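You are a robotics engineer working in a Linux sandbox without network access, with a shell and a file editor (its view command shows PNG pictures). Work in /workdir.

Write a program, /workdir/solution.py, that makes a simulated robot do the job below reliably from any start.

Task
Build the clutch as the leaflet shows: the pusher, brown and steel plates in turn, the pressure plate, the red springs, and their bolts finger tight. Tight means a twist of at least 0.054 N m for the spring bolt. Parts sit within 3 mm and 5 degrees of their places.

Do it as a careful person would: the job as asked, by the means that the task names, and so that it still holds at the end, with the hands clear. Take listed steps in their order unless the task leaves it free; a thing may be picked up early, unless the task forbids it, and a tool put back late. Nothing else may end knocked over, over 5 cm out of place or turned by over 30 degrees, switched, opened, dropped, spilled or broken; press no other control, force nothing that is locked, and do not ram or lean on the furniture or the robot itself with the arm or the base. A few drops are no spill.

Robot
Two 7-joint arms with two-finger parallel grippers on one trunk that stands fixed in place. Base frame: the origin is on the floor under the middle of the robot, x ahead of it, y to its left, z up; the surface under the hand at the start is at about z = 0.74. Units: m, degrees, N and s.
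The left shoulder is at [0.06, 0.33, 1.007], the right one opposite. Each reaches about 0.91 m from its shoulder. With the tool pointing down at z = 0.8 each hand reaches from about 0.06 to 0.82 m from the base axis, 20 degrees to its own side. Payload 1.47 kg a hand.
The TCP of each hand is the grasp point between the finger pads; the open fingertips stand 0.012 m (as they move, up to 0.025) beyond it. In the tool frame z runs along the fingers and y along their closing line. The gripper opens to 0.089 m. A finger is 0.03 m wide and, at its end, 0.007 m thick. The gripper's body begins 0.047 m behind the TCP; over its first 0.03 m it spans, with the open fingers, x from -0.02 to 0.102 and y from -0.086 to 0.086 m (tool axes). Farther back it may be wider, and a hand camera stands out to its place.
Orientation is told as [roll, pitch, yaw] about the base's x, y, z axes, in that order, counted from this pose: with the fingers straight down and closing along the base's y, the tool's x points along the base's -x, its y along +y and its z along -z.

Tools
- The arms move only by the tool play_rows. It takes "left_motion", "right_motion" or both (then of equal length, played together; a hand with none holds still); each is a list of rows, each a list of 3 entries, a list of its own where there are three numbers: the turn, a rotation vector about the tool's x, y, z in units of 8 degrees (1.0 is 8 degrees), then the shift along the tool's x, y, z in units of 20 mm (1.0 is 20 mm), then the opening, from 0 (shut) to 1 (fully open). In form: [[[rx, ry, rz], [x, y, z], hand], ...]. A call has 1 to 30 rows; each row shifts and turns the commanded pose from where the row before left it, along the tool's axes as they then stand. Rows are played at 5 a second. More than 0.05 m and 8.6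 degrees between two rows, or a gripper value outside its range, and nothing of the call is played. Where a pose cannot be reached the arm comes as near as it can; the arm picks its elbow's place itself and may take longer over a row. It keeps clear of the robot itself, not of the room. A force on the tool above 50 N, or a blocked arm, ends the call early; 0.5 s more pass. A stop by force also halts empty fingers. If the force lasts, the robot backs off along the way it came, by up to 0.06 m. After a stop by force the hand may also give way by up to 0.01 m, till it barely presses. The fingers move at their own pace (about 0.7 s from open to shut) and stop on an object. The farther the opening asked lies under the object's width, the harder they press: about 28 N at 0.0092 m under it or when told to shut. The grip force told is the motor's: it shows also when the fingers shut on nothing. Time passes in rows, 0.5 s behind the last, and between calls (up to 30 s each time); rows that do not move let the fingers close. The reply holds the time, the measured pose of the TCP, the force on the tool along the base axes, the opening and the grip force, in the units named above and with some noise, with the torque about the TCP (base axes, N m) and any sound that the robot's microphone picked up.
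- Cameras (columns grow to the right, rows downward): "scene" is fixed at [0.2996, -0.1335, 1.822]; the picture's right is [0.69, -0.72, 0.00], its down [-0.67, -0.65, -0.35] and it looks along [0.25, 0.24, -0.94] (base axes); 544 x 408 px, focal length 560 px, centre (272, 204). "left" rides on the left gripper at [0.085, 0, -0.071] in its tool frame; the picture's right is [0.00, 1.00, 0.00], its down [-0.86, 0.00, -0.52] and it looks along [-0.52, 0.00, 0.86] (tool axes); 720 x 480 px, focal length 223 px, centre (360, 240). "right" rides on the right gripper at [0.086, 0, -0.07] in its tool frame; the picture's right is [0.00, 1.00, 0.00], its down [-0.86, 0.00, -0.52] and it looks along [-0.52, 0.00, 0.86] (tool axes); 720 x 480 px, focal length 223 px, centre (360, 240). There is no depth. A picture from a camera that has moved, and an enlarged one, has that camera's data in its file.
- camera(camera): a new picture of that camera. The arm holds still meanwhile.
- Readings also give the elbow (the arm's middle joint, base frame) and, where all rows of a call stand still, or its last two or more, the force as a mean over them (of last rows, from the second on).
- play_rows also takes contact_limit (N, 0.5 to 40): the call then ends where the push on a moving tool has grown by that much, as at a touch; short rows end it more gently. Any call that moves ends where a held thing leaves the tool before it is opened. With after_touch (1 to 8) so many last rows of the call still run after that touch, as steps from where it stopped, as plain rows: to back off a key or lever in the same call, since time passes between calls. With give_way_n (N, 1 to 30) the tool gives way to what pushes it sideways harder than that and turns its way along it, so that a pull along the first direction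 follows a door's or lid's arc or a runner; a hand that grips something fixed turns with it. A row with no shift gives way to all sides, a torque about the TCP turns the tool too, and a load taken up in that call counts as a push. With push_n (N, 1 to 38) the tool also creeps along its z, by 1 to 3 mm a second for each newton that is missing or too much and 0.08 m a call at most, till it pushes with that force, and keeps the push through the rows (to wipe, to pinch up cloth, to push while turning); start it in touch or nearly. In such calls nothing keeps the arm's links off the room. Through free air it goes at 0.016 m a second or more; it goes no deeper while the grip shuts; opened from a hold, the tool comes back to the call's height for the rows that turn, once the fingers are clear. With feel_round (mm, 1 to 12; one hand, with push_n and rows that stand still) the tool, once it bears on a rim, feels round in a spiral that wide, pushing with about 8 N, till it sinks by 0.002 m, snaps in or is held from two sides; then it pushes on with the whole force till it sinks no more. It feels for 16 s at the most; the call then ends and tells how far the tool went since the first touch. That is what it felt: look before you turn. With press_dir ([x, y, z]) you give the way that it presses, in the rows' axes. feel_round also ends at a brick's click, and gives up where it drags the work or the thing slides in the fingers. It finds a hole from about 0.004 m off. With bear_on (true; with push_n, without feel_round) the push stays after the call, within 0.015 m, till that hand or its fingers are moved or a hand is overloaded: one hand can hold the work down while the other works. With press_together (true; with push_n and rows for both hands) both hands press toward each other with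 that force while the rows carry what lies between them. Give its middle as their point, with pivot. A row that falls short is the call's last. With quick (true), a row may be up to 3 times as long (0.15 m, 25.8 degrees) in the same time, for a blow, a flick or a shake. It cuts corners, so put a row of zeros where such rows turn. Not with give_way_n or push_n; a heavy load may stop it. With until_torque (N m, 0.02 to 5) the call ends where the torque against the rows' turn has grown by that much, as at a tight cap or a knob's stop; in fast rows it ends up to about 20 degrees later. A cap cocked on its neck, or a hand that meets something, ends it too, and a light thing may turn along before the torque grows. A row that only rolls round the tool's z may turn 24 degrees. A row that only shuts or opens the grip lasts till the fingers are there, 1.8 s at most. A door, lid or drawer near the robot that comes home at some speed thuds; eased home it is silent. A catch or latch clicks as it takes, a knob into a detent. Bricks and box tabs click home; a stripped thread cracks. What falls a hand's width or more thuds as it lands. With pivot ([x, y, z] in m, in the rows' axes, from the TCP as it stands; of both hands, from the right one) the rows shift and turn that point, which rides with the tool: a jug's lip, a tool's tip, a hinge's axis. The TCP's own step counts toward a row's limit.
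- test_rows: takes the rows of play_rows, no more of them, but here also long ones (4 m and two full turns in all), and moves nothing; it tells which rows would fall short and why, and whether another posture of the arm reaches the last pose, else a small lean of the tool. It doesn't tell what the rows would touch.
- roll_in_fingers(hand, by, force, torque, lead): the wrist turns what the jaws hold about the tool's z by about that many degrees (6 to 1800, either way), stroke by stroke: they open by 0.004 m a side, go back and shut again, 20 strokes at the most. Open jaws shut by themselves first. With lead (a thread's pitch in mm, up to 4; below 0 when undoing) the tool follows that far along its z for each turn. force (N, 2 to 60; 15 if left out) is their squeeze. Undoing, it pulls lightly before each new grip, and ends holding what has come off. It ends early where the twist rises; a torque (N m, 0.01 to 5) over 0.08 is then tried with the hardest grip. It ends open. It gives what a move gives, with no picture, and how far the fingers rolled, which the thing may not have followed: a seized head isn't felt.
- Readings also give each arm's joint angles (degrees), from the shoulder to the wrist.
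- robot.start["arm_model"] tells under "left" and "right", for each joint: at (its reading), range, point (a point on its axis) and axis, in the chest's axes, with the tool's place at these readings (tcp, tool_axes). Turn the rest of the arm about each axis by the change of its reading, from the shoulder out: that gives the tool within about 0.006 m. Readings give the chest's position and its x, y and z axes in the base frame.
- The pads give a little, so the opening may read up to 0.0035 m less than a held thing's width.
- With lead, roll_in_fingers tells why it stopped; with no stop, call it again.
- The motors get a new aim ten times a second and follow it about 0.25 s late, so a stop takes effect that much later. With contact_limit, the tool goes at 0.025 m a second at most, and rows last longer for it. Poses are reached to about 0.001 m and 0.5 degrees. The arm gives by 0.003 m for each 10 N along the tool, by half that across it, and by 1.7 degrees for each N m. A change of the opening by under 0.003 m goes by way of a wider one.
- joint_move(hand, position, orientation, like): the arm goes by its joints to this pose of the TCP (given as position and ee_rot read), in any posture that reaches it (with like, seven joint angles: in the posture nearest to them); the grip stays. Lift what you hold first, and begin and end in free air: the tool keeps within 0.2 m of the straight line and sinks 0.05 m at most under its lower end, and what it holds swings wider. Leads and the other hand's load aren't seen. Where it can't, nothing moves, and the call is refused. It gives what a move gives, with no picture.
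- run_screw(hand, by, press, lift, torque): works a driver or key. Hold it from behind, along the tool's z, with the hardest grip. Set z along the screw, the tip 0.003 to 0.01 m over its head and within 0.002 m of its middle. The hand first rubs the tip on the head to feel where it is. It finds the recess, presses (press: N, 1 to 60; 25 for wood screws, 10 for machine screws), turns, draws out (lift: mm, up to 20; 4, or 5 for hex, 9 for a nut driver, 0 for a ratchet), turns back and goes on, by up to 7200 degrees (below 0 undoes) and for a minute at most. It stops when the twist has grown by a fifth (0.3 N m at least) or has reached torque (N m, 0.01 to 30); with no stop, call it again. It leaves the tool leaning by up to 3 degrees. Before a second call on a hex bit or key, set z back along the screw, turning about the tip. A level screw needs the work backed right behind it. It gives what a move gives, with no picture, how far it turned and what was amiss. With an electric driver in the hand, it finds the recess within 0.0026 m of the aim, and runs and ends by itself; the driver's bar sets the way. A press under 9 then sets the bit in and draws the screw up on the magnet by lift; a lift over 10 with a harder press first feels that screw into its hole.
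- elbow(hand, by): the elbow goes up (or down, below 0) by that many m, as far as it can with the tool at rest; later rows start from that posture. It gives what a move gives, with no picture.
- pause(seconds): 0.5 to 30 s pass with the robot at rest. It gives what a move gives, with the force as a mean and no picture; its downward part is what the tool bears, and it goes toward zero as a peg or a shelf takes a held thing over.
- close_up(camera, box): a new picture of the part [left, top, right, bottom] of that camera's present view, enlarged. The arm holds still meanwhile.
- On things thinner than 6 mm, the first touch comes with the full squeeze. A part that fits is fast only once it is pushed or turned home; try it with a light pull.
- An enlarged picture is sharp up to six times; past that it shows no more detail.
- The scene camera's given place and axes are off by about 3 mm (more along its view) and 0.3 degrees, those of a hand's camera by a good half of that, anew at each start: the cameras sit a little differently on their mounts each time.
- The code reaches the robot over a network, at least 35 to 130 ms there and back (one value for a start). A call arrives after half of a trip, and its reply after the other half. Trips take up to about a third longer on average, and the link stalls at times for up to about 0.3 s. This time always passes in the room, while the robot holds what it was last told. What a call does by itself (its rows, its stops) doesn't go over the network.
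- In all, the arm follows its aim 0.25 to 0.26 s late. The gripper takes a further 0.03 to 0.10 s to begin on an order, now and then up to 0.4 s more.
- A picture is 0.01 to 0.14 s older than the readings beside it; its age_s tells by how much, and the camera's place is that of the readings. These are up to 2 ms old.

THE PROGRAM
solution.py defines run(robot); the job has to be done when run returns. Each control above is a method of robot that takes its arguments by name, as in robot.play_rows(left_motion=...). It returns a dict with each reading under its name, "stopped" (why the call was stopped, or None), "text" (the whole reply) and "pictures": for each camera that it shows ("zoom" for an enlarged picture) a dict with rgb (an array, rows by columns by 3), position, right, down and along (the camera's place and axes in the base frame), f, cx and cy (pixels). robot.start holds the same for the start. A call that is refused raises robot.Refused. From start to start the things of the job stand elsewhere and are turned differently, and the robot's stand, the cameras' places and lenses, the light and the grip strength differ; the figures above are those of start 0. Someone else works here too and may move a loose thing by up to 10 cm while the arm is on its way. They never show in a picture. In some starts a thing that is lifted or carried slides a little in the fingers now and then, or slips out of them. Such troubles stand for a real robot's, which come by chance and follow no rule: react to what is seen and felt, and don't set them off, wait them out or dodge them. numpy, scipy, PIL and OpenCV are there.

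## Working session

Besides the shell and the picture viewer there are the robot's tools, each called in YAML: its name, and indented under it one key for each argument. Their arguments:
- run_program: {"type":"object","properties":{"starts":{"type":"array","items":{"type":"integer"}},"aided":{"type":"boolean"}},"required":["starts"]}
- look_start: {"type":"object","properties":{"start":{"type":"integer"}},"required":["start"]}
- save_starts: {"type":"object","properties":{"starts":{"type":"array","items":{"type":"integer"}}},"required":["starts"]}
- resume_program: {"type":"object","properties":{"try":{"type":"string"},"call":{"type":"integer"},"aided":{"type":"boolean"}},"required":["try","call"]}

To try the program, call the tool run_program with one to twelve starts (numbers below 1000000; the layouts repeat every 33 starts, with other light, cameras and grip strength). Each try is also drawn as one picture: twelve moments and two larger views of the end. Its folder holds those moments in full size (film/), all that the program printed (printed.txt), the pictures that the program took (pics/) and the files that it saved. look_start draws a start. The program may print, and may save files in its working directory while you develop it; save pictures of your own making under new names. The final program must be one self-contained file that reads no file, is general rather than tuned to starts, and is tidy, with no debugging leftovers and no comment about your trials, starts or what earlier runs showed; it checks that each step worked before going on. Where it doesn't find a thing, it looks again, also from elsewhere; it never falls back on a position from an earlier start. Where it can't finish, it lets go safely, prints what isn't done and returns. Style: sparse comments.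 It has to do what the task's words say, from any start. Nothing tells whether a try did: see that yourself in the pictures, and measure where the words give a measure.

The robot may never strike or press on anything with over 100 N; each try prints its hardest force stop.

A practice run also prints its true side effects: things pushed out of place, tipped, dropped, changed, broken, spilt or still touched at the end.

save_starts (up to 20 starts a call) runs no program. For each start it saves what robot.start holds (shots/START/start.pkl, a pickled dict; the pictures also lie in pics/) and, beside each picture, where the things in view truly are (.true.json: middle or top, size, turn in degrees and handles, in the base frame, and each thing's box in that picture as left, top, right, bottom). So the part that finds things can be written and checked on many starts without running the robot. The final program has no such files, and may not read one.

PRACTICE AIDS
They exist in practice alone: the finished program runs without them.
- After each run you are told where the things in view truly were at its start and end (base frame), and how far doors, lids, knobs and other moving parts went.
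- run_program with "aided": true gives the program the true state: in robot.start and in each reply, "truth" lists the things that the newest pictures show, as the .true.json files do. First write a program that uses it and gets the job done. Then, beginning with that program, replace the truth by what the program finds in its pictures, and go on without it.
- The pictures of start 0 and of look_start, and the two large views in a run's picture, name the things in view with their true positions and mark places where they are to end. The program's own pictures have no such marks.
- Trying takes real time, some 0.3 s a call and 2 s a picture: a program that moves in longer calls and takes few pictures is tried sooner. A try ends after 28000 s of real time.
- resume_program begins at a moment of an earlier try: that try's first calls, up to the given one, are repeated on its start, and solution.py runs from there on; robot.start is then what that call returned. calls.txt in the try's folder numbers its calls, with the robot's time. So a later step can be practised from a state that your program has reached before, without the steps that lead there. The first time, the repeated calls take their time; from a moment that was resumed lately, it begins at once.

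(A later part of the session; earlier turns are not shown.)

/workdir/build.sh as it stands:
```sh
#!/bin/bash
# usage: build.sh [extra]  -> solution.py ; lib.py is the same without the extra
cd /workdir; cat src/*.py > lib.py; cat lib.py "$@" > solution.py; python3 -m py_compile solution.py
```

```bash
cd /workdir && cat src/g_job.py
```

```text
# ---------------------------------------------------------------- the job

class Workshop:
    """Both arms and what they know of the table."""

    def __init__(self, robot):
        latest = dict(robot.start)
        self.arms = [Arm(robot, name, latest) for name in ("left", "right")]
        self.arms[0].other, self.arms[1].other = self.arms[::-1]
        self.table = self.basket = None
        self.covered, self.bolted, self.surveys = False, [], 0

    def nearest_arm(self, place):
        return min(self.arms, key=lambda arm: np.linalg.norm(place - arm.shoulder))

    def overview(self, arm):
        """Views from high above the arm's half of the table, from other places each time."""
        spots = [(0.45, 0.36), (0.7, 0.36), (0.7, 0.08)] if arm.side > 0 else [(0.7, -0.2), (0.45, -0.2), (0.45, 0.08)]
        shift = 0.03 * heading(100 * self.surveys) * (self.surveys > 0)
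        R, views = pointing_down(180) @ turn(Y, 10), []
        width, height = arm.lens["rgb"].shape[1::-1]
        for x, y in spots:
            arm.move(Pose(np.array([x, y, TABLE + 0.45]) + shift - R @ arm.camera.p, R))
            views.append(arm.picture((width / 4, 0, 3 * width / 4, height / 2)))
        arm.park()
        arm.table_hue = commonest_hue([view.image for view in views])
        for view in views:
            view.table_hue = arm.table_hue
        return views

    def survey(self):
        for arm in self.arms:
            arm.park()
        views = [view for arm in self.arms for view in self.overview(arm)]
        self.surveys += 1
        self.table = Survey(views, COVERED_BASKET if self.covered else BASKET)
        found = self.table.basket
        if found is None:
            raise Trouble("the basket is not in sight")
        self.basket = found.rolled(90 * round((self.basket.yaw - found.yaw) / 90)) if self.basket else found
        self.table.loose = [part for part in self.table.loose
                            if part.shapes[0].period or abs(part.place[1] - found.p[1]) < 0.41]

    def calibrate(self, arm):
        """Finds how the camera sits on the hand from views of the basket all round."""
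        arm.other.park()
        centre, views = self.basket.at(73 * MM * Z), []
        for yaw, point, lean in ((160, (86, 0, 200), 0), (160, (50, 60, 110), 0), (160, (50, -60, 110), 0),
                                 (160, (0, 0, 110), 30), (250, (40, 0, 110), 0), (70, (40, 0, 110), 0), (70, (110, 0, 120), 0)):
            R = pointing_down(arm.outward(centre) + arm.side * yaw) @ turn(Y, lean)
            arm.move(Pose(centre - R @ point * MM, R))
            views.append(arm.look(centre, 0.05))
        basket, camera = fit(views, BASKET, self.basket, (4, 3, 2, 1.2, 0.7, 0.5), (5, 5, 0.1, 0.01, 0.01, 5), arm.camera)
        if support(views, BASKET, basket) < 0.5:
            raise Trouble("the basket is not where it was")
        self.basket, arm.camera = basket, camera

    def fit_basket(self, views, reaches):
        shape = Shape("posts", post_edges(self.bolted), solids=POST_SOLIDS) if self.covered else BASKET
        basket = fit(views, shape, self.basket, reaches, (3, 3, 0.01, 0.01, 0.01, 3))
        return basket, support(views, shape, basket)

    def view_basket(self, arm, R=None):
        """Looks down into the basket and renews its pose."""
        arm.other.park()
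        centre = self.basket.at(73 * MM * Z)
        R = arm.facing(centre) if R is None else R
        arm.travel(Pose(centre + 0.2 * Z - R @ arm.camera.p, R))
        view = arm.look(centre, 0.068)
        basket, agreement = self.fit_basket([view], (1.5, 1, 0.5))
        if agreement < 0.5:
            shape = COVERED_BASKET if self.covered else BASKET
            turns = [self.basket.rolled(yaw).R for yaw in range(-20, 21, 2)]
            self.basket = search([view], shape, turns, self.basket.at(shape.middle), (15, 15, 0))[0]
            basket, agreement = self.fit_basket([view], (2, 1.5, 1, 0.5))
        if agreement < 0.4:
            raise Trouble("the basket is not where it was")
        self.basket = basket
        return view

    def relief(self, focus, without=None):
        table = self.table
        things = [(self.basket, BASE_BLOCKS, BASKET_PEGS)] + [(pose, LEAFLET_BLOCKS, []) for pose in table.leaflets]
        things += [(pose, TRAY_BLOCKS, []) for pose in table.trays] + [(pose, RACK_BLOCKS, RACK_PEGS) for pose in table.racks]
        for part in table.loose:
            if part is not without:
                plate = [(0, 0, 60, 3)] + [(0, 0, 12, 20)] * (part.shapes[0] is COVER)
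                things.append((flat(*part.place), [], plate if part.shapes[0].period else [(0, 0, 13, 12)]))
        return Relief(focus, things)

    def examine(self, part):
        """Looks at a loose part from three sides; tells whether it is there."""
        arm, plate = self.nearest_arm(part.place), part.shapes[0].period
        relief, hand, options = self.relief(part.place, part), hand_points(arm.opening), []
        for sight in 0.375 * heading(np.arange(0, 360, 30)) + 0.927 * Z:
            hidden = relief.risk(part.place + sight * np.arange(0.008, 0.25, 0.004)[:, None]) > 1
            for R in (arm.facing(part.place, lean) for lean in (10, 20, 30)):
                tool = Pose(part.place + 0.25 * sight - R @ arm.camera.p, R)
                if (sight @ R)[0] < 0.6 and tool.p[0] > 0.25 and arm.effort(tool) < 2 and not relief.risk(tool.at(hand) - 0.01 * Z):
                    options.append((sight, tool, 0.3 if hidden else 1))
                    break
        if len(options) < 3:
            return False
        chosen = max(combinations(options, 3), key=lambda three: np.prod([weight for *_, weight in three])
                     * np.linalg.norm(np.cross(three[1][0] - three[0][0], three[2][0] - three[0][0])))
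        arm.other.park()
        views = []
        for _, tool, _ in chosen:
            arm.move(*([tool] if views else arm.way_to(tool)))
            views.append(arm.look(part.place, 0.075 if plate else 0.03))
        shape, pose, agreement = (recognise_plate(views, part.shapes[0], part.place) if plate
                                  else recognise_part(views, part.shapes, part.place))
        if agreement < 0.3:
            return False
        part.shapes, part.place, part.pose = [shape], pose.at(shape.middle), pose
        if plate:
            self.table.trays = [fit(views, TRAY, tray, (2, 1.2, 0.7), (2, 2, 0.01, 0.01, 0.01, 1)) for tray in self.table.trays]
        return True

    def plan_grasp(self, part, placing):
        """The best arm and grasp; `placing(arm, held, end)` is what it then takes to place the part."""
        shape, relief, hands, options = part.shapes[0], self.relief(part.place, part), {}, []
        for grasp in (plate_grasps if shape.period else part_grasps)(shape, part.pose):
            efforts = [(arm.effort(grasp.tool), arm) for arm in self.arms]
            if min(effort for effort, _ in efforts) < np.inf:
                if grasp.width not in hands:
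                    hands[grasp.width] = hand_points(grasp.width + 2 * FINGER_GAP, grasp.width)
                cost = grasp.cost + relief.risk(grasp.tool.at(hands[grasp.width]))
                options += [(cost + effort, arm, grasp) for effort, arm in efforts if cost + effort < np.inf]
        best, failed = [], []
        for cost, arm, grasp in sorted(options, key=lambda option: option[0]):
            if len(best) < 40 or cost < best[-1][0]:
                best.append((cost + placing(arm, grasp.tool.inverse() @ part.pose, grasp.end), arm, grasp))
                best = sorted(best, key=lambda option: option[0])[:40]
        for cost, arm, grasp in best:
            if cost < np.inf and all(other is not arm or np.linalg.norm(R - grasp.tool.R) > 0.3 for other, R in failed):
                arm.other.park()
                if arm.would_reach(grasp.tool):
                    return arm, grasp
                failed.append((arm, grasp.tool.R))
        return None

    def pick_up(self, part, arm, grasp):
        shape, tool = part.shapes[0], grasp.tool
        arm.opening = grasp.width + 2 * FINGER_GAP
        arm.travel(tool.backed(0.028))
        view = arm.look(part.place, shape.radius + 0.01)
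        seen = fit([view], shape, part.pose, (1, 0.6), (0.7, 0.7, 0.5, 1, 1, 1))
        if support([view], shape, seen) < 0.22:
            raise Trouble(f"the {shape.name} is no longer where it was")
        if arm.slide(tool, tool.axis, 6 * MM) > 1.5 * MM:
            arm.withdraw(-tool.axis, 0.02)
            raise Trouble(f"the fingers met something beside the {shape.name}")
        arm.settle(tool, 0.6 * MM, 3)
        arm.take(shape, part.pose, grasp.width, grasp.end)
        arm.load.origin = arm.pose
        self.table.loose.remove(part)
        if not shape.period:
            arm.load.pose = squared(shape, arm.load.pose, grasp.end)
            arm.load.pose.p[1], arm.load.end = 0, 1 if shape is SPRING else grasp.end
        arm.withdraw(part.pose.axis if part.pose.tilt < 15 else Z, 0.02)

    def fetch(self, shape, placing):
        """Picks up a part of that shape and returns the arm that holds it."""
        parts = [part for part in self.table.loose if shape in part.shapes]
        for part in sorted(parts, key=lambda part: len(part.shapes)):
            if self.examine(part) and shape in part.shapes:
                plan = self.plan_grasp(part, placing)
                if plan:
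                    self.pick_up(part, *plan)
                    return plan[0]
        raise Trouble(f"no {shape.name} could be found and reached")

    def measure_load(self, arm, views):
        """Finds how a part now lies in the fingers."""
        load, shape, tool = arm.load, arm.load.shape, arm.pose
        spread = (3, 3, 3, 3, 3, 4) if shape.period else (3, 0.7, 3, 0.2, 5, 0.01)
        guess = tool @ load.pose
        turns = [tool.R @ turn(Y, pitch) @ load.pose.R for pitch in range(-30, 31, 5)]
        poses = [fit(views, shape, pose, (2, 1.2, 0.7, 0.4), spread)
                 for pose in [guess] + search(views, shape, turns, guess.at(shape.middle), (8, 8, 8))]
        agreement, best = max((support(views, shape, pose) - 0.05 * k, k) for k, pose in enumerate(poses))
        if agreement < 0.25:
            raise Trouble(f"the {shape.name} cannot be made out in the fingers")
        load.pose = tool.inverse() @ poses[best]

    def plan_meeting(self, giver, reach):
        """Poses for both hands in which the other one, at `reach` from the free end, can take a part over."""
        taker, load, options = giver.other, giver.load, []
        place = np.array([0.46, self.basket.p[1] - np.copysign(0.12, self.basket.p[1]), TABLE + 0.25])
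        face = end_face(load.shape, load.pose, -load.end)
        for lean in (90, 70, 50):
            R = turn(X, -taker.side * lean) @ pointing_down(180)
            taking = Pose(place - R @ (TIP * Z), R)
            for roll in range(0, 360, 15):
                giving = taking @ (face.rolled(roll) @ reach).inverse()
                if giving.tilt > 85 and np.linalg.norm(giving.at(giver.camera.p) - taking.at(taker.camera.p)) > 0.12:
                    options.append((giver.effort(giving) + taker.effort(taking), giving, taking))
        for effort, giving, taking in sorted(options, key=lambda option: option[0])[:12]:
            if effort < np.inf and giver.would_reach(giving):
                return giving, taking
        raise Trouble("the hands cannot meet")

    def hand_over(self, giver):
        """Passes a small part to the other hand, which takes it squarely by its free end."""
        taker, shape, end = giver.other, giver.load.shape, -giver.load.end
        width, depth = shape.ends[end]
        taker.park()
        giving, taking = self.plan_meeting(giver, end_grasp(depth))
        giver.travel(giving)
        taker.opening = width * MM + 2 * FINGER_GAP
        taker.move(taking.backed(0.12), taking.backed(0.035))
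        middle = (giver.pose @ giver.load.pose).at(shape.middle)
        self.measure_load(giver, [arm.look(middle, 0.025) for arm in self.arms])

        part = giver.pose @ giver.load.pose
        face = end_face(shape, part, end)
        gap = min(face.local(giver.pose.at([(x, 0, TIP) for x in (-15 * MM, 15 * MM)]))[:, 2] / -MM)
        aim = face @ end_grasp(min(depth, gap - 2.5))
        taking = Pose(aim.p, swing(taking.axis, aim.axis) @ taking.R)
        taker.settle(taking.backed((depth + 4) * MM), 0.8 * MM)
        if taker.slide(taking, taking.axis) > 1.5 * MM:
            taker.withdraw(-taking.axis, 0.03)
            raise Trouble("the hands did not meet")
        taker.settle(taking)
        taker.take(shape, part, width * MM, 1 if shape is SPRING else end)
        taker.load.pose = squared(shape, taker.load.pose, end)
        giver.release(2 * FINGER_GAP)
        giver.withdraw(-giver.pose.axis, 0.02)
        giver.move(giver.pose.backed(0.08))
        giver.park()
        return taker

    def put_down(self, arm):
        """Puts what a hand holds back where it came from, or on a free spot of the table."""
        tool = arm.load.origin
        if tool is None:
            centre = np.array([0.45, 0.1 * arm.side, TABLE])
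            relief, column = self.relief(centre), circle(30, 3, 16)[:, 0] * MM
            spots = [centre + [x, y, 0] for x in np.arange(-0.1, 0.2, 0.02) for y in np.arange(-0.25, 0.26, 0.02)]
            tools = [Pose(spot + (TIP + 8 * MM) * Z, arm.facing(spot)) for spot in spots]
            hand = hand_points(0.03)
            tool = min(tools, key=lambda tool: arm.effort(tool) + relief.risk(tool.at(hand))
                       + relief.risk(column + [*tool.p[:2], TABLE]))
        arm.other.park()
        arm.travel(tool.shifted(0.03 * Z))
        arm.slide(tool, -Z, limit=3)
        arm.release(2 * FINGER_GAP)
        arm.withdraw(-tool.axis, 0.025)

    def clear_hands(self):
        """Leaves both hands empty and parked, as far as that goes."""
        for arm in sorted(self.arms, key=lambda arm: arm.load is not None):
            try:
                if arm.load:
                    self.put_down(arm)
                arm.opening = min(max(arm.opening, arm.width + 2 * FINGER_GAP), FULLY_OPEN)
                arm.park()
            except Trouble as trouble:
                print(f"While clearing the {arm.name} hand: {trouble}")


class Clutch:
    """The steps of the leaflet."""

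    def __init__(self, robot):
        self.shop = Workshop(robot)
        self.stack = FIRST_PLATE

    def seat(self, height, post=None):
        return self.shop.basket.at(np.array([*(POSTS[post] if post is not None else (0, 0)), height]) * MM)

    def plate_tool(self, arm, shape, held, height):
        """The tool pose, with its effort, that has a held plate in line with the basket and the fingers between the posts."""
        basket, options = self.shop.basket, []
        for yaw in np.arange(0, 360, 90) + basket.yaw + (45 if shape is COVER else 0):
            plate = bearing(pointing_down(yaw) @ held.R[:, 0])
            tool = flat(*self.seat(height), plate + wrap(basket.yaw - plate, shape.period)) @ held.inverse()
            options.append((arm.effort(tool), tool))
        return min(options, key=lambda option: option[0])

    def part_tool(self, arm, shape, held, place):
        """The tool pose, with its effort, that has a held small part upright at a place."""
        yaws = np.arange(0, 360, 90) + self.shop.basket.yaw + 12 if shape is PUSHER else range(0, 360, 15)
        return upright_turns(arm, shape, held, place, yaws)

    def insert_plate(self, shape):
        shop = self.shop
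        arm = shop.fetch(shape, lambda arm, held, _: self.plate_tool(arm, shape, held, POST_TOP)[0])
        fingertips = 90 if shape is COVER else WALL_TOP + 1
        for _ in range(3):
            hover = self.plate_tool(arm, shape, arm.load.pose, POST_TOP + 16)[1]
            shop.view_basket(arm, hover.R)
            arm.move(hover)
            shop.measure_load(arm, [arm.look((arm.pose @ arm.load.pose).p, 0.066)])
            hover = self.plate_tool(arm, shape, arm.load.pose, POST_TOP + 8)[1]
            lowest = hover.at([(x, 0, TIP) for x in (-15 * MM, 15 * MM)])[:, 2].min()
            low = hover.shifted(Z * (self.seat(fingertips)[2] - lowest))
            arm.settle(hover, 0.6 * MM)
            if arm.slide(low, -Z, 6 * MM) < 3 * MM:
                arm.settle(Pose(np.r_[low.p[:2], arm.pose.p[2]], low.R), tries=4)
                arm.release(4 * MM)
                arm.withdraw(Z, 0.035)
                return arm
            arm.withdraw(Z, hover.p[2] - arm.pose.p[2])
        raise Trouble(f"the {shape.name} does not go into the basket")

    def plate_is_seated(self, arm, shape):
        view = self.shop.view_basket(arm)
        seat = Pose(self.seat(self.stack), self.shop.basket.R)
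        plate = fit([view], shape, seat, (1.5, 1, 0.5), (1, 1, 3, 1, 1, 2))
        brown = view.share("brown", seat.at(circle(49.5, 3, 90)[:, 0] * MM))
        return (support([view], shape, plate) > 0.3 and abs(plate.p[2] - seat.p[2]) < 2.5 * MM and plate.tilt < 2.5
                and (brown > 0.3) == (shape is BROWN))

    def fetch_part(self, shape, place):
        """Gets a small part into a hand so that it can go upright to a place."""
        def effort(arm, held):
            return self.part_tool(arm, shape, held, place)[0]

        def placing(arm, held, end):
            held = squared(shape, held, end)
            if can_place(shape, held, end) and effort(arm, held) < np.inf:
                return effort(arm, held)
            square = squared(shape, (end_face(shape, flat(0, 0, 0), 1) @ end_grasp(shape.ends[1][1])).inverse(), 1)
            return 3 + effort(arm.other, square) if end < 0 or shape is SPRING else 6 + effort(arm, square)

        arm = self.shop.fetch(shape, placing)
        return arm

    def watch(self, watcher, place):
        """Brings the idle hand's camera to look at a place from the side."""
        for yaw in (0, 25, -25, 50, -50):
            R = pointing_down(watcher.side * 90 + yaw) @ turn(Y, 50)
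            sight = 0.87 * heading(watcher.side * 90 + yaw) + 0.5 * Z
            tool = Pose(place + 0.24 * sight - R @ watcher.camera.p, R)
            if watcher.effort(tool) < np.inf and watcher.would_reach(tool):
                watcher.travel(tool)
                return [watcher]
        return []

    def insert_part(self, shape, post, enough, aim):
        """Lowers a small part to the height `aim`, or at least to `enough`, and lets it go."""
        shop = self.shop
        arm = self.fetch_part(shape, self.seat(POST_TOP, post))
        for attempt in range(8):
            load = arm.load
            effort, hover = self.part_tool(arm, shape, load.pose, self.seat(POST_TOP + 14, post))
            if effort == np.inf or not can_place(shape, load.pose, load.end):
                arm = shop.hand_over(arm)
                continue
            shop.view_basket(arm, hover.R)
            arm.move(hover.shifted(Z * 0.015), hover)
            place = self.seat(POST_TOP + 14, post)
            views = [looker.look(place, 0.04) for looker in [arm] + self.watch(arm.other, place)]
            shop.measure_load(arm, views)
            if not can_place(shape, load.pose, load.end):
                arm.other.park()
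                continue
            if shop.covered:
                basket, agreement = shop.fit_basket(views, (0.6, 0.4))
                if agreement > 0.4:
                    shop.basket = basket
            R = swing((hover @ load.pose).axis, Z) @ hover.R
            hover, low = (Pose(self.seat(height, post) - R @ load.pose.p, R) for height in (POST_TOP + 4, aim))
            arm.settle(hover, 0.3 * MM)
            if arm.slide(low, -Z, 4 * MM) < (enough - aim) * MM:
                if shape is PUSHER:
                    arm.settle(Pose(np.r_[low.p[:2], arm.pose.p[2]], low.R), 0.5 * MM, 3)
                arm.release(2.5 * MM if shape is PUSHER else 6 * MM)
                arm.withdraw(Z, 0.035 if shape is PUSHER else 0.02)
                return arm
            arm.withdraw(Z, hover.p[2] - arm.pose.p[2] + 0.01)
        raise Trouble(f"the {shape.name} does not go into its place")

    def pusher_is_seated(self, arm):
        view = self.shop.view_basket(arm)
        seat = flat(*self.seat(PUSHER_SEAT))
        pusher = fit([view], PUSHER, seat, (1, 0.5), (0.5, 0.5, 2, 0.01, 0.01, 0.01))
        return support([view], PUSHER, pusher) > 0.35 and np.linalg.norm(pusher.p - seat.p) < 4 * MM

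    def spring_is_seated(self, arm, post):
        view = self.shop.view_basket(arm)
        return view.share("red", self.seat(SPRING_SEAT + 26, post) + circle(7.1, 0, 36)[:, 0] * MM) > 0.4

    def bolt_height(self, arm, post, R):
        """How far the bolt in a post stands over its seat, in mm; None if there is none."""
        arm.opening = 11.2 * MM + 2 * FINGER_GAP
        arm.travel(Pose(self.seat(POST_TOP + 30, post) + TIP * Z, R))
        view, found = arm.look(self.seat(POST_TOP + 6, post), 0.025), []
        for height in np.arange(0, 12, 2):
            bolt = fit([view], BOLT, flat(*self.seat(BOLT_SEAT + height, post)), (1.2, 0.7, 0.4), (0.15, 0.15, 2, 0.5, 0.5, 0.01))
            found.append((support([view], BOLT, bolt), (bolt.p[2] - self.seat(BOLT_SEAT)[2]) / MM))
        agreement, height = max(found)
        return height if agreement > 0.25 else None

    def tighten(self, post):
        """Runs a bolt in with the fingers; tells whether there was one."""
        shop = self.shop
        arm = shop.nearest_arm(self.seat(POST_TOP, post))
        arm.other.park()
        R, stops = arm.facing(self.seat(POST_TOP, post)), 0
        for _ in range(9):
            height = self.bolt_height(arm, post, R)
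            if height is None:
                return False
            if stops >= 2 and height < 1:
                return True
            tool = Pose(self.seat(BOLT_SEAT + height + 17, post) + TIP * Z, R)
            arm.settle(tool.shifted(10 * MM * Z), 0.8 * MM)
            arm.slide(tool, -Z)
            arm.settle(Pose(np.r_[tool.p[:2], arm.pose.p[2]], R))
            reply = arm.call("roll_in_fingers", hand=arm.name, by=1800, lead=1.0, torque=0.12, force=15)
            stops = stops + 1 if reply["stopped"] and "twist" in reply["stopped"] else 0
            arm.opening = arm.width
            arm.withdraw(Z, 0.012)
        raise Trouble("the bolt does not get tight")

    def prepare(self, _):
        for arm in self.shop.arms:
            self.shop.calibrate(arm)

    def pusher(self, again):
        if again and self.pusher_is_seated(self.shop.nearest_arm(self.seat(0))):
            return
        if not self.pusher_is_seated(self.insert_part(PUSHER, None, SHAFT_TOP + 4, SHAFT_TOP + 1)):
            raise Trouble("the pusher does not sit in the shaft")

    def plate(self, shape, again):
        if not (again and self.plate_is_seated(self.shop.nearest_arm(self.seat(0)), shape)):
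            if not self.plate_is_seated(self.insert_plate(shape), shape):
                raise Trouble(f"the {shape.name} does not lie flat in the basket")
        self.stack += 3 if shape is BROWN else 2
        self.shop.covered = shape is COVER

    def spring(self, post, again):
        if again and self.spring_is_seated(self.shop.nearest_arm(self.seat(0)), post):
            return
        if not self.spring_is_seated(self.insert_part(SPRING, post, POST_TOP - 5, POST_TOP - 11), post):
            raise Trouble("the spring does not stand on its post")

    def bolt(self, post, again):
        if not (again and self.tighten(post)):
            self.insert_part(BOLT, post, POST_TOP - 2.5, POST_TOP - 7)
            if not self.tighten(post):
                raise Trouble("the bolt does not stand in its post")
        self.shop.bolted.append(post)

    def steps(self):
        steps = [("looking over the table", self.prepare), ("the pusher", self.pusher)]
        steps += [(f"plate {k + 1} ({shape.name})", partial(self.plate, shape))
                  for k, shape in enumerate([BROWN, STEEL] * 3 + [BROWN, COVER])]
        steps += [(f"spring {post + 1}", partial(self.spring, post)) for post in range(4)]
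        return steps + [(f"bolt {k + 1}", partial(self.bolt, post)) for k, post in enumerate((0, 2, 1, 3))]

    def attempt(self, name, step):
        """Does a step, looking over the table afresh after each mishap."""
        for tried in range(5):
            try:
                if tried or self.shop.table is None:
                    self.shop.survey()
                step(tried > 0)
                return True
            except Trouble as trouble:
                print(f"Trouble with {name}: {trouble}")
                self.shop.clear_hands()
        return False


def run(robot):
    clutch = Clutch(robot)
    steps = clutch.steps()
    while steps and clutch.attempt(*steps[0]):
        steps.pop(0)
    clutch.shop.clear_hands()
    print("Not done: " + ", ".join(name for name, _ in steps) if steps else "The clutch is built.")
```

```bash
cd /workdir && cat xt.py tr.sh dev.py dv.py p1.py p2.py truth.py; ls; ls runs
```

```text
# ---- dev tracing
import pickle,time,os,sys,traceback
_T={'tag':'','n':0,'last':None}
_log=open('trace.txt','w',buffering=1)
def ps(P): return f"{(P.p*1e3).round(1)} y{P.yaw:.1f} t{P.tilt:.1f}"
def _f(x):
    if isinstance(x,Pose): return ps(x)
    if isinstance(x,Shape): return x.name
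    if isinstance(x,Arm): return x.name
    if isinstance(x,Loose): return f"{[s.name for s in x.shapes]}@{(x.place*1e3).round(0)}"
    if isinstance(x,Grasp): return f"G(end{x.end} {ps(x.tool)} c{x.cost:.1f})"
    if isinstance(x,(tuple,list)): return '('+', '.join(_f(y) for y in x)+')' if len(x)<8 else '[..]'
    if isinstance(x,View): return f"v{getattr(x,'n','')}"
    if isinstance(x,(float,np.floating)): return f"{x:.4g}"
    if isinstance(x,np.ndarray): return str(x.round(3)) if x.size<4 else 'M'
    if callable(x) or isinstance(x,(Workshop,Clutch)): return ''
    return str(x)
def tr(*a):
    print(f"{_T['last']['t'] if _T['last'] else 0:7.1f} c{_T['n']} cpu{time.process_time():.0f}",*a,file=_log)
def _wrap(cls,name,extra=None,tag=False):
    f=getattr(cls,name) if cls else globals()[name]
    def g(*a,**k):
        if tag: _T['tag']=name; tr('>',name,*[_f(x) for x in a])
        try: r=f(*a,**k)
        except Trouble as e: tr('!',name,e); raise
        tr(' ',name,*[_f(x) for x in a],'->',_f(r),extra(*a) if extra else ''); return r
    if cls: setattr(cls,name,g)
    else: globals()[name]=g
_call=Arm.call
def _c(self,tool,**k):
    _T['last']=self.latest; _T['n']+=1; r=_call(self,tool,**k)
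    if r.get('stopped') and tool!='close_up': tr('   stop',self.name,r['stopped'][:110],r.get(self.name+'_wrist_force'))
    odd=[x for x in r if not x.startswith(('left_','right_','chest','text','truth','pictures','stopped')) and x!='t' and 'allow a turn' not in x]
    if odd and tool!='close_up': tr('   note',self.name,tool,{x[:70]:str(r[x])[:60] for x in odd})
    return r
Arm.call=_c
_pf=open('log.pkl','wb'); _pic=Arm.picture; _T['v']=0
def _p(self,box):
    v=_pic(self,box); p=dict(self.latest['pictures']['zoom']); p['rgb']=cv2.imencode('.png',p['rgb'])[1]; v.n=_T['v']; _T['v']+=1
    pickle.dump(dict(tag=_T['tag'],hand=self.name,pic=p,hands=[(T.p,T.R,o) for T,o in v.hands],camera=(self.camera.p,self.camera.R),hue=self.table_hue,t=self.latest['t']),_pf); _pf.flush(); return v
Arm.picture=_p
_sup=support
def support(views,shape,pose,*a):
    s=_sup(views,shape,pose,*a)
    if sys._getframe(1).f_code.co_name not in ('recognise_part','recognise_plate','bolt_height'): tr('     sup',sys._getframe(1).f_code.co_name,_f(views),shape.name,ps(pose),f"{s:.2f}")
    return s
_wrap(View,'share')
for n in ('recognise_part','recognise_plate'): _wrap(None,n)
for n in ('examine','pick_up','hand_over','view_basket','put_down'): _wrap(Workshop,n,tag=True)
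_wrap(Workshop,'survey',lambda s:ps(s.basket)+' T'+_f(s.table.trays)+' R'+_f(s.table.racks)+' '+' '.join(f"{l.shapes[0].name[:3]}{(l.place*1e3).round().astype(int).tolist()}" for l in s.table.loose),True)
_wrap(Workshop,'calibrate',lambda s,a:str((a.camera.p*1e3).round(1)),True)
for n in ('plan_grasp','plan_meeting'): _wrap(Workshop,n)
_wrap(Workshop,'measure_load',lambda s,a,v:ps(a.load.pose))
for n in ('insert_plate','insert_part','tighten','plate_is_seated','pusher_is_seated','spring_is_seated'): _wrap(Clutch,n,tag=True)
for n in ('bolt_height','watch'): _wrap(Clutch,n)
_wrap(Arm,'take',lambda a,*_:f"w{a.width*1e3:.1f}")
_wrap(Arm,'release',lambda a,*_:f"tool {ps(a.pose)} w{a.width*1e3:.1f}")
_wrap(Arm,'jump',lambda a,*_:str(a.latest[a.name+'_joint angles']))
_wr=Arm.would_reach
def _w(self,t):
    _T['n']+=1; r=_wr(self,t)
    if not r: tr('   would not reach',self.name,ps(t))
    return r
Arm.would_reach=_w
_at=Clutch.attempt
def _a(self,name,step):
    tr('=====',name)
    s=self.shop
    pickle.dump(dict(cams=[(a.camera.p,a.camera.R,a.table_hue,a.opening,a.lens) for a in s.arms],basket=s.basket and (s.basket.p,s.basket.R),covered=s.covered,bolted=s.bolted,stack=self.stack,latest={k:v for k,v in s.arms[0].latest.items() if k!='pictures'}),open(f"state_{name.split(' (')[0].replace(' ','_')}.pkl",'wb')) if 0 else None
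    return _at(self,name,step)
Clutch.attempt=_a
#!/bin/bash
# tr.sh run pattern
grep -v "allow a turn[^,]*, [^,]*$" runs/$1/trace.txt | grep -E "$2" | sed 's/cpu[0-9]* *//; s/  */ /g' | cut -c1-${3:-170}
from lib import *
from dv import sheet
import time,pickle
def loadlog(run,pick=None):
    f=open(f'/workdir/runs/{run}/log.pkl','rb'); L=[]
    try:
        while 1:
            e=pickle.load(f); L+=e if isinstance(e,list) else [e]
    except (EOFError,pickle.UnpicklingError): pass
    return L
def mk(e):
    p=dict(e['pic']); p['rgb']=cv2.imdecode(p['rgb'],1)
    hands=[(Pose(a,b),o) for a,b,o in e['hands']] if 'hands' in e else [(Pose(*e['pose']),e.get('opening',.089))]
    hue=e.get('hue'); return View(p,Pose(*e['camera']),hands,np.array([.23,-.35],np.float32) if hue is None else hue)
def draw(v,items=(),crop=None,scale=1):
    im=np.ascontiguousarray(v.image[...,::-1].astype(np.uint8))
    if scale!=1: im=cv2.resize(im,None,fx=scale,fy=scale,interpolation=cv2.INTER_CUBIC)
    for sh,P in items:
        for u in (v.project(v.outline(sh,P)[0])+.5)*scale-.5: cv2.circle(im,(int(u[0]*16),int(u[1]*16)),18,(0,255,0),-1,cv2.LINE_AA,4)
    if crop:
        u=(v.project(items[0][1].at(items[0][0].middle))*scale).astype(int).clip(0,np.array(im.shape[1::-1])); im=cv2.copyMakeBorder(im,*[crop]*4,cv2.BORDER_CONSTANT)[u[1]:u[1]+2*crop,u[0]:u[0]+2*crop]
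    return im
def ps(P): return f"{(P.p*1e3).round(1)} yaw {P.yaw:.1f} tilt {P.tilt:.1f}"
def survey_views(run):
    L=[e for e in loadlog(run) if e['tag']=='survey'][:6]; V=[mk(e) for e in L]
    for h in ('left','right'):
        hue=commonest_hue([v.image for v,e in zip(V,L) if e['hand']==h])
        for v,e in zip(V,L):
            if e['hand']==h: v.table_hue=hue
    return V
import pickle, numpy as np, cv2
def load(run): return {e['tag']:e for e in pickle.load(open(f'/workdir/runs/{run}/log.pkl','rb'))}
def bgr(p): return np.ascontiguousarray(p['rgb'][...,::-1])
def sheet(ims,cols,name='m',scale=1):
    h=max(i.shape[0] for i in ims); w=max(i.shape[1] for i in ims)
    ims=[cv2.copyMakeBorder(i if i.ndim==3 else cv2.cvtColor(i,cv2.COLOR_GRAY2BGR),0,h-i.shape[0],0,w-i.shape[1],cv2.BORDER_CONSTANT) for i in ims]
    while len(ims)%cols: ims.append(np.zeros_like(ims[0]))
    m=np.vstack([np.hstack(ims[i:i+cols]) for i in range(0,len(ims),cols)])
    if scale!=1: m=cv2.resize(m,None,fx=scale,fy=scale,interpolation=cv2.INTER_AREA if scale<1 else cv2.INTER_CUBIC)
    cv2.imwrite(f'/workdir/v/{name}.png',m)
def proj(p,X):
    d=np.asarray(X,float)-p['position']; z=d@p['along']
    return np.stack([p['cx']+p['f']*(d@p['right'])/z,p['cy']+p['f']*(d@p['down'])/z],-1)
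def ortho(p,c,half,res):
    g=np.arange(-half,half,res)+res/2
    X=np.stack([c[0]-g[:,None]+0*g[None],c[1]-g[None]+0*g[:,None],np.full((len(g),len(g)),c[2])],-1)
    uv=(proj(p,X)-0.5).astype(np.float32)
    return cv2.remap(bgr(p),uv[...,0],uv[...,1],cv2.INTER_CUBIC)
def loadlog(run):
    L=pickle.load(open(f'/workdir/runs/{run}/log.pkl','rb'))
    for e in L: e['pic']['rgb']=cv2.imdecode(e['pic']['rgb'],1)
    return L
from dev import *
import sys,os
class Fake:
    Refused=KeyError
    def __init__(s,n): s.start=pickle.load(open(f'shots/{n}/start.pkl','rb'))
def shop_for(run):
    n=int(run.split('start')[1])%33; C=Clutch(Fake(n)); W=C.shop; f=f'v/S_{run}.pkl'
    if not os.path.exists(f): pickle.dump(Survey(survey_views(run),BASKET),open(f,'wb'))
    S=pickle.load(open(f,'rb')); by={s.name:s for s in (BROWN,STEEL,COVER,BOLT,PUSHER,SPRING)}
    for l in S.loose: l.shapes=[by[s.name] for s in l.shapes]
    S.loose=[l for l in S.loose if abs(l.place[1]-S.basket.p[1])<.41]
    W.table=S; W.basket=S.basket
    for a in W.arms: a.would_reach=lambda t:True; a.park=lambda:None
    return C,W
from dev import *
import sys
for r in sys.argv[1:]:
    L=[e for e in loadlog(r) if e['tag']=='small']
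    for i in range(0,len(L),3):
        t=L[i]['thing']; V=[mk(e) for e in L[i:i+3]]; hue=commonest_hue([v.image for v in V])
        t0=time.time(); c=np.array(t['centre'])+[.002,-.002,.003]
        sh,P,s=recognise_part(V,[SPRING] if t['name']=='clutch spring' else [BOLT,PUSHER],c)
        print(r,t['name'][-6:],t['tilt'],'->',sh.name,((P.at(sh.middle)-t['centre'])*1e3).round(1),round(P.tilt),round(s,2),f'{time.time()-t0:.1f}s')
import json,glob
def things(s):
    out={}
    for f in glob.glob(f'/workdir/shots/{s}/pics/*.true.json'):
        for t in json.load(open(f))['things']:
            out[(t['name'],tuple(t['centre']))]=t
    return sorted(out.values(), key=lambda t:t['name'])
__pycache__
build.sh
cal015.pkl
dev.py
dv.py
exp.py
exp1.py
exp10.py
exp11.py
exp2.py
exp3.py
exp4.py
exp5.py
exp6.py
exp7.py
exp8.py
exp9.py
fit0.py
lib.py
lib0.py
m1.py
m2.py
m3.py
m4.py
m5.py
m6.py
mounts.pkl
p1.py
p2.py
pics
runs
s1.py
s2.py
s3.py
s4.py
shots
small.pkl
solution.py
src
start0
state5_470.pkl
t1.py
t10.py
t2.py
t3.py
t4.py
t5.py
t6.py
t7.py
t8.py
t9.py
tr.sh
truth.py
v
x1.pkl
xh.py
xt.py
003_start1
004_start1
005_start1
006_start1
007_start1
008_start1
009_start1
010_start0
010_start14
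010_start21
010_start31
011_start0
011_start31
012_start0
013_start0
013_start14
014_start0
014_start14
014_start31
015_start0
015_start14
015_start21
015_start31
016_start0
017_start0
018_start0
019_start0
020_start0
021_start0
022_start0
023_start0
024_start0
025_start12
025_start15
025_start16
025_start24
025_start29
025_start6
025_start7
025_start8
026_start100
026_start114
026_start121
027_start114
027_start121
027_start133
028_start114
028_start121
028_start133
```

View /workdir/start0/pics/000_scene.png

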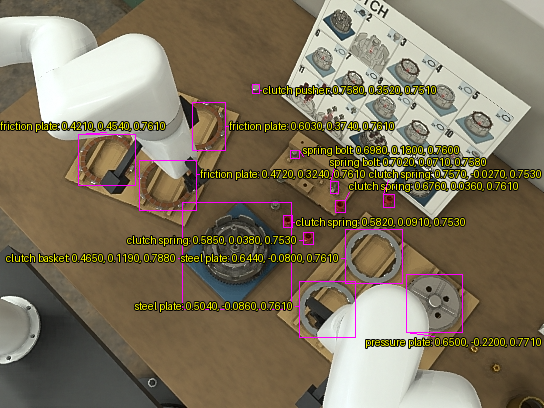

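```bash
cd /workdir && ls runs/026_start114 runs/026_start114/film; ./tr.sh 026_start114 '=====|!|Trouble' 150 | head -60; cat runs/026_start114/printed.txt | tail -20
```

```text
runs/026_start114:
calls.txt
film
film.png
log.pkl
pics
printed.txt
solution.py
trace.txt

runs/026_start114/film:
00_0s.png
01_48s.png
02_78s.png
03_139s.png
04_180s.png
05_278s.png
06_350s.png
07_496s.png
08_616s.png
09_859s.png
10_1006s.png
11_1164s.png
 0.0 c0 ===== looking over the table
 89.9 c46 ===== the pusher
 133.8 c63 ! pick_up the pusher is no longer where it was
 133.8 c63 ! insert_part the pusher is no longer where it was
 328.1 c172 ===== plate 1 (brown plate)
 357.3 c191 ! pick_up the brown plate left the left hand
 357.3 c191 ! insert_plate the brown plate left the left hand
 450.2 c248 ===== plate 2 (steel plate)
 505.2 c291 ===== plate 3 (brown plate)
 537.5 c311 ! view_basket the brown plate left the left hand
 537.5 c311 ! insert_plate the brown plate left the left hand
 611.7 c349 ! view_basket the brown plate left the left hand
 611.7 c349 ! insert_plate the brown plate left the left hand
 699.4 c403 ===== plate 4 (steel plate)
 755.8 c445 ===== plate 5 (brown plate)
 805.1 c484 ===== plate 6 (steel plate)
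 858.5 c525 ===== plate 7 (brown plate)
 913.8 c567 ===== plate 8 (pressure plate)
 945.3 c587 ! view_basket the pressure plate left the right hand
 945.3 c587 ! insert_plate the pressure plate left the right hand
 1045.5 c652 ! view_basket the basket is not where it was
 1045.5 c652 ! plate_is_seated the basket is not where it was
 1077.0 c670 ! survey the basket is not in sight
 1111.2 c684 ! survey the basket is not in sight
 1159.3 c701 ! view_basket the basket is not where it was
 1159.3 c701 ! plate_is_seated the basket is not where it was
Trouble with the pusher: the pusher is no longer where it was
Trouble with plate 1 (brown plate): the brown plate left the left hand
Trouble with plate 3 (brown plate): the brown plate left the left hand
Trouble with plate 3 (brown plate): the brown plate left the left hand
Trouble with plate 8 (pressure plate): the pressure plate left the right hand
Trouble with plate 8 (pressure plate): the basket is not where it was
Trouble with plate 8 (pressure plate): the basket is not in sight
Trouble with plate 8 (pressure plate): the basket is not in sight
Trouble with plate 8 (pressure plate): the basket is not where it was
Not done: plate 8 (pressure plate), spring 1, spring 2, spring 3, spring 4, bolt 1, bolt 2, bolt 3, bolt 4
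```

```bash
cd /workdir && ./build.sh && ./tr.sh 026_start100 '.' 260 | head -40; cat s3.py | head -40
```

```text
 0.0 c0 ===== looking over the table
 0.0 c0 > survey 
 3.5 c1 jump left [ 360. 400.1 1077.1] y-10.0 t180.0 -> None [-11.0, -33.3, -1.5, 129.0, -1.0, 84.3, -22.0]
 6.5 c2 jump right [ 360. -399.9 1077.1] y10.0 t180.0 -> None [-12.3, -33.4, -0.8, 129.1, -0.2, 84.1, -22.9]
 16.1 c9 jump left [ 360. 400.1 1077.1] y-10.0 t180.0 -> None [-12.3, -33.1, -0.6, 128.9, -0.4, 84.4, -22.5]
 30.3 c17 jump right [ 360. -399.9 1077.1] y10.0 t180.0 -> None [-12.4, -33.4, -0.6, 129.2, -0.1, 84.1, -22.8]
 30.3 c17 sup find_basket (v0, v1, v2, v3, v4, v5) basket [518.7 53.3 740. ] y97.9 t0.0 0.67
 30.3 c17 survey -> None [518.7 53.3 740. ] y97.9 t0.0 T([567.7 333.9 740. ] y178.5 t0.0, [ 597. -202.2 740. ] y179.3 t0.0) R([683.8 63.8 740. ] y-0.2 t0.0) pre[666, -276, 753] bro[496, 266, 763] bro[636, 262, 763] bro[500, 406, 763] bro[640, 402, 763] ste[526
 30.3 c17 > calibrate left
 62.4 c31 sup calibrate (v6, v7, v8, v9, v10, v11, v12) basket [517. 53.4 739.9] y97.8 t0.0 0.76
 62.4 c31 calibrate left -> None [ 85.4 1.1 -71.9]
 62.4 c31 > calibrate right
 69.2 c33 jump left [ 360. 400.1 1077.1] y-10.0 t180.0 -> None [-12.2, -33.2, -0.7, 128.9, -0.3, 84.2, -22.6]
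 90.9 c47 sup calibrate (v13, v14, v15, v16, v17, v18, v19) basket [516.9 53.5 740. ] y97.8 t0.0 0.74
 90.9 c47 calibrate right -> None [ 84.1 -1.2 -66.9]
 90.9 c47 ===== the pusher
 90.9 c47 > insert_part pusher None 61 58
 90.9 c47 > examine ['bolt', 'pusher']@[772. 328. 755.]
 97.9 c49 jump right [ 360. -399.9 1077.1] y10.0 t180.0 -> None [-12.3, -33.4, -0.6, 129.2, -0.2, 84.0, -22.7]
 107.0 c55 recognise_part (v20, v21, v22) (bolt, pusher) [0.772 0.328 0.755] -> (bolt, [771.8 325.3 739.3] y-0.0 t0.0, 0.6092) 
 107.0 c55 examine ['bolt']@[772. 325. 751.] -> True 
 107.0 c55 > examine ['bolt', 'pusher']@[762. 16. 755.]
 122.8 c61 recognise_part (v23, v24, v25) (bolt, pusher) [0.762 0.016 0.755] -> (pusher, [759.1 12.3 740. ] y-0.0 t0.0, 0.8387) 
 122.8 c61 examine ['pusher']@[759. 12. 751.] -> True 
 122.8 c61 plan_grasp ['pusher']@[759. 12. 751.] -> None 
 122.8 c61 > examine ['bolt', 'pusher']@[756. 106. 755.]
 139.1 c67 recognise_part (v26, v27, v28) (bolt, pusher) [0.756 0.106 0.755] -> (bolt, [755.1 101.4 739.2] y-0.0 t0.0, 0.7115) 
 139.1 c67 examine ['bolt']@[755. 101. 751.] -> True 
 139.1 c67 > examine ['bolt', 'pusher']@[696. 166. 755.]
 153.3 c73 recognise_part (v29, v30, v31) (bolt, pusher) [0.696 0.166 0.755] -> (bolt, [693.3 162.6 764.1] y-0.0 t180.0, 0.6556) 
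 153.3 c73 examine ['bolt']@[693. 163. 752.] -> True 
 153.3 c73 > examine ['bolt', 'pusher']@[674. -12. 767.]
 165.3 c75 jump left [ 360. 400.1 1077.1] y-10.0 t180.0 -> None [-10.9, -33.4, -1.7, 129.1, -0.8, 84.1, -22.4]
 174.7 c81 recognise_part (v32, v33, v34) (bolt, pusher) [ 0.674 -0.012 0.767] -> (bolt, [687.5 -15.2 763.1] y173.4 t118.8, 0.6231) 
 174.7 c81 examine ['bolt']@[677. -15. 757.] -> True 
 174.7 c81 ! insert_part no pusher could be found and reached
 187.1 c83 jump right [ 360. -399.9 1077.1] y10.0 t180.0 -> None [-10.7, -33.6, -1.8, 129.3, -1.0, 83.8, -22.1]
 187.1 c83 > survey 
 199.2 c91 jump left [ 360. 400.1 1077.1] y-10.0 t180.0 -> None [-12.5, -33.0, -0.5, 128.8, -0.2, 84.3, -22.9]
 213.9 c99 jump right [ 360. -399.9 1077.1] y10.0 t180.0 -> None [-12.4, -33.4, -0.5, 129.0, -0.2, 84.1, -22.6]
from dev import *
import sys
def sh(l): return ' '.join(f"({P.p[0]*1e3:.0f},{P.p[1]*1e3:.0f},{P.yaw:.0f})" for P in l)
for s in sys.argv[1:]:
    V=survey_views(s); t=time.time(); S=Survey(V,BASKET); print(s,round(time.time()-t,1),'B',sh([S.basket]),'T',sh(S.trays),'R',sh(S.racks),len(S.loose))
    pickle.dump(S,open(f'v/S_{s}.pkl','wb'))
```

```bash
cd /workdir && cat exp11.py; for r in 028_start114 028_start121 028_start133; do echo $r; cat runs/$r/printed.txt | cut -c1-170 | head -24; done
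```

```text
def run(robot):
    C=Clutch(robot); W=C.shop; W.survey()
    for a in W.arms: W.calibrate(a)
    for i in range(32):
        shape=(BOLT,SPRING,BOLT,COVER)[i%4]
        try:
            parts=sorted([p for p in W.table.loose if shape in p.shapes or (shape is BOLT and PUSHER in p.shapes)],key=lambda p:p.place[0]); plan=None
            for part in parts:
                if W.examine(part): plan=W.plan_grasp(part,lambda arm,h,e:abs(h.axis[0])*5)
                if plan: break
                W.table.loose.remove(part)
            if not plan: continue
            arm,g=plan; shape=part.shapes[0]
            if shape is COVER: g.tool=g.tool.backed(-3.5*MM)
            W.pick_up(part,arm,g); t0=arm.latest['t']; n=arm.load.pose; T=arm.pose; out=[]
            arm.move(T.shifted(Z*.06))
            for d in (heading(bearing(np.array([.55,.3*arm.side,0])-T.p))*.16+Z*.05,0*Z):
                arm.move(T.shifted(Z*.07+d)); W.measure_load(arm,[arm.look((arm.pose@arm.load.pose).p,shape.radius+.012)]); q=arm.load.pose
            out.append(f"{((q.p-n.p)*1e3).round(0)} r{between(q.axis,n.axis):.0f}")
            print(shape.name[:4],*out,end='; ')
            W.put_down(arm); W.table.loose.insert(0,part)
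        except Trouble as e:
            print('\nTROUBLE',e); W.clear_hands(); W.survey()
028_start114
bolt [-1. -0.  0.] r2; 
TROUBLE the spring left the right hand
bolt [-1. -0.  0.] r2; 
TROUBLE the fingers met something beside the pressure plate
bolt [ 5. -0. -7.] r2; spri [-0. -0. -1.] r3; bolt [-2. -0.  1.] r1; pres [-1.  2. -0.] r2; bolt [ 0. -0. -2.] r0; spri [-0. -0. -1.] r4; bolt [-1. -0.  1.] r1; 
TROUBLE the fingers met something beside the pressure plate
bolt [-1.  0.  0.] r1; spri [-0. -0. -3.] r4; bolt [-1.  0. -0.] r2; pres [ 1. -0. -0.] r2; bolt [-11.  -0.  -9.] r31; spri [ 0.  0. -1.] r3; bolt [ 5.  0. -8.] r0; 
TROUBLE the fingers met something beside the pressure plate
bolt [ 1. -0. -6.] r6; spri [ 0. -0. -1.] r3; bolt [-12.  -0.  -7.] r31; pres [-0.  0. -0.] r2; bolt [ 3.  0. -5.] r1; spri [-0. -0. -1.] r3; bolt [ 4.  0. -6.] r1; 
TROUBLE the fingers met something beside the pressure plate
bolt [-17.  -0. -12.] r33; spri [-0.  0.  0.] r0; bolt [-13.   0. -12.] r25; 
TROUBLE the fingers met something beside the pressure plate
028_start121
push [-1. -0.  1.] r0; spri [-0. -0. -0.] r0; push [-0.  0.  1.] r3; 
TROUBLE the fingers met something beside the pressure plate
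push [-1. -0.  1.] r0; spri [-0.  0. -0.] r0; push [-1. -0.  1.] r0; 
TROUBLE the fingers met something beside the pressure plate
push [-1.  0.  2.] r2; spri [-1. -0.  1.] r1; push [-1. -0.  1.] r0; pres [ 1.  0. -0.] r2; push [-0.  0.  2.] r3; spri [-1. -0. -1.] r3; push [-1. -0.  1.] r0; 
TROUBLE the fingers met something beside the pressure plate
push [-1. -0.  1.] r0; spri [-1. -0.  0.] r1; 
TROUBLE the spring left the left hand
push [-1. -0.  2.] r0; 
TROUBLE the fingers met something beside the pressure plate
push [-1. -0.  1.] r0; spri [-0. -0. -0.] r0; push [0. 0. 3.] r4; 
TROUBLE the fingers met something beside the pressure plate
push [0. 0. 1.] r4; 
TROUBLE the spring left the left hand
push [-1. -0.  1.] r0; 
TROUBLE the pusher left the left hand
pres [ 2. -0. -0.] r2; push [-1.  1.  0.] r2; spri [-1. -0.  2.] r4; push [-0.  0. -0.] r2; 
TROUBLE the fingers met something beside the pressure plate
028_start133
bolt [-2. -0. -1.] r4; spri [-0.  0.  0.] r0; bolt [-1.  0.  0.] r5; pres [-1. -1. -1.] r2; bolt [ 6. -0. -5.] r19; spri [-0.  0.  1.] r0; bolt [-2.  0. -0.] r4; pres [ 1
TROUBLE the fingers met something beside the pressure plate

TROUBLE the bolt left the left hand
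spri [0. 0. 0.] r0; bolt [ 2.  0. -5.] r3; pres [-0. -1. -1.] r2; bolt [-1.  0.  0.] r3; spri [-0.  0.  0.] r0; bolt [ 3.  0. -5.] r3; pres [ 1. -0. -1.] r2; 
TROUBLE the bolt left the left hand
spri [-0.  0.  0.] r0; bolt [-1.  0. -1.] r1; pres [ 1. -1. -0.] r2; bolt [ 4.  0. -7.] r5; spri [-1.  0.  0.] r0; 
TROUBLE the bolt left the left hand

TROUBLE the fingers met something beside the pressure plate
bolt [-2.  0.  1.] r1; spri [-1.  0.  0.] r0; bolt [-1. -0.  0.] r0; 
TROUBLE the pressure plate left the right hand
```

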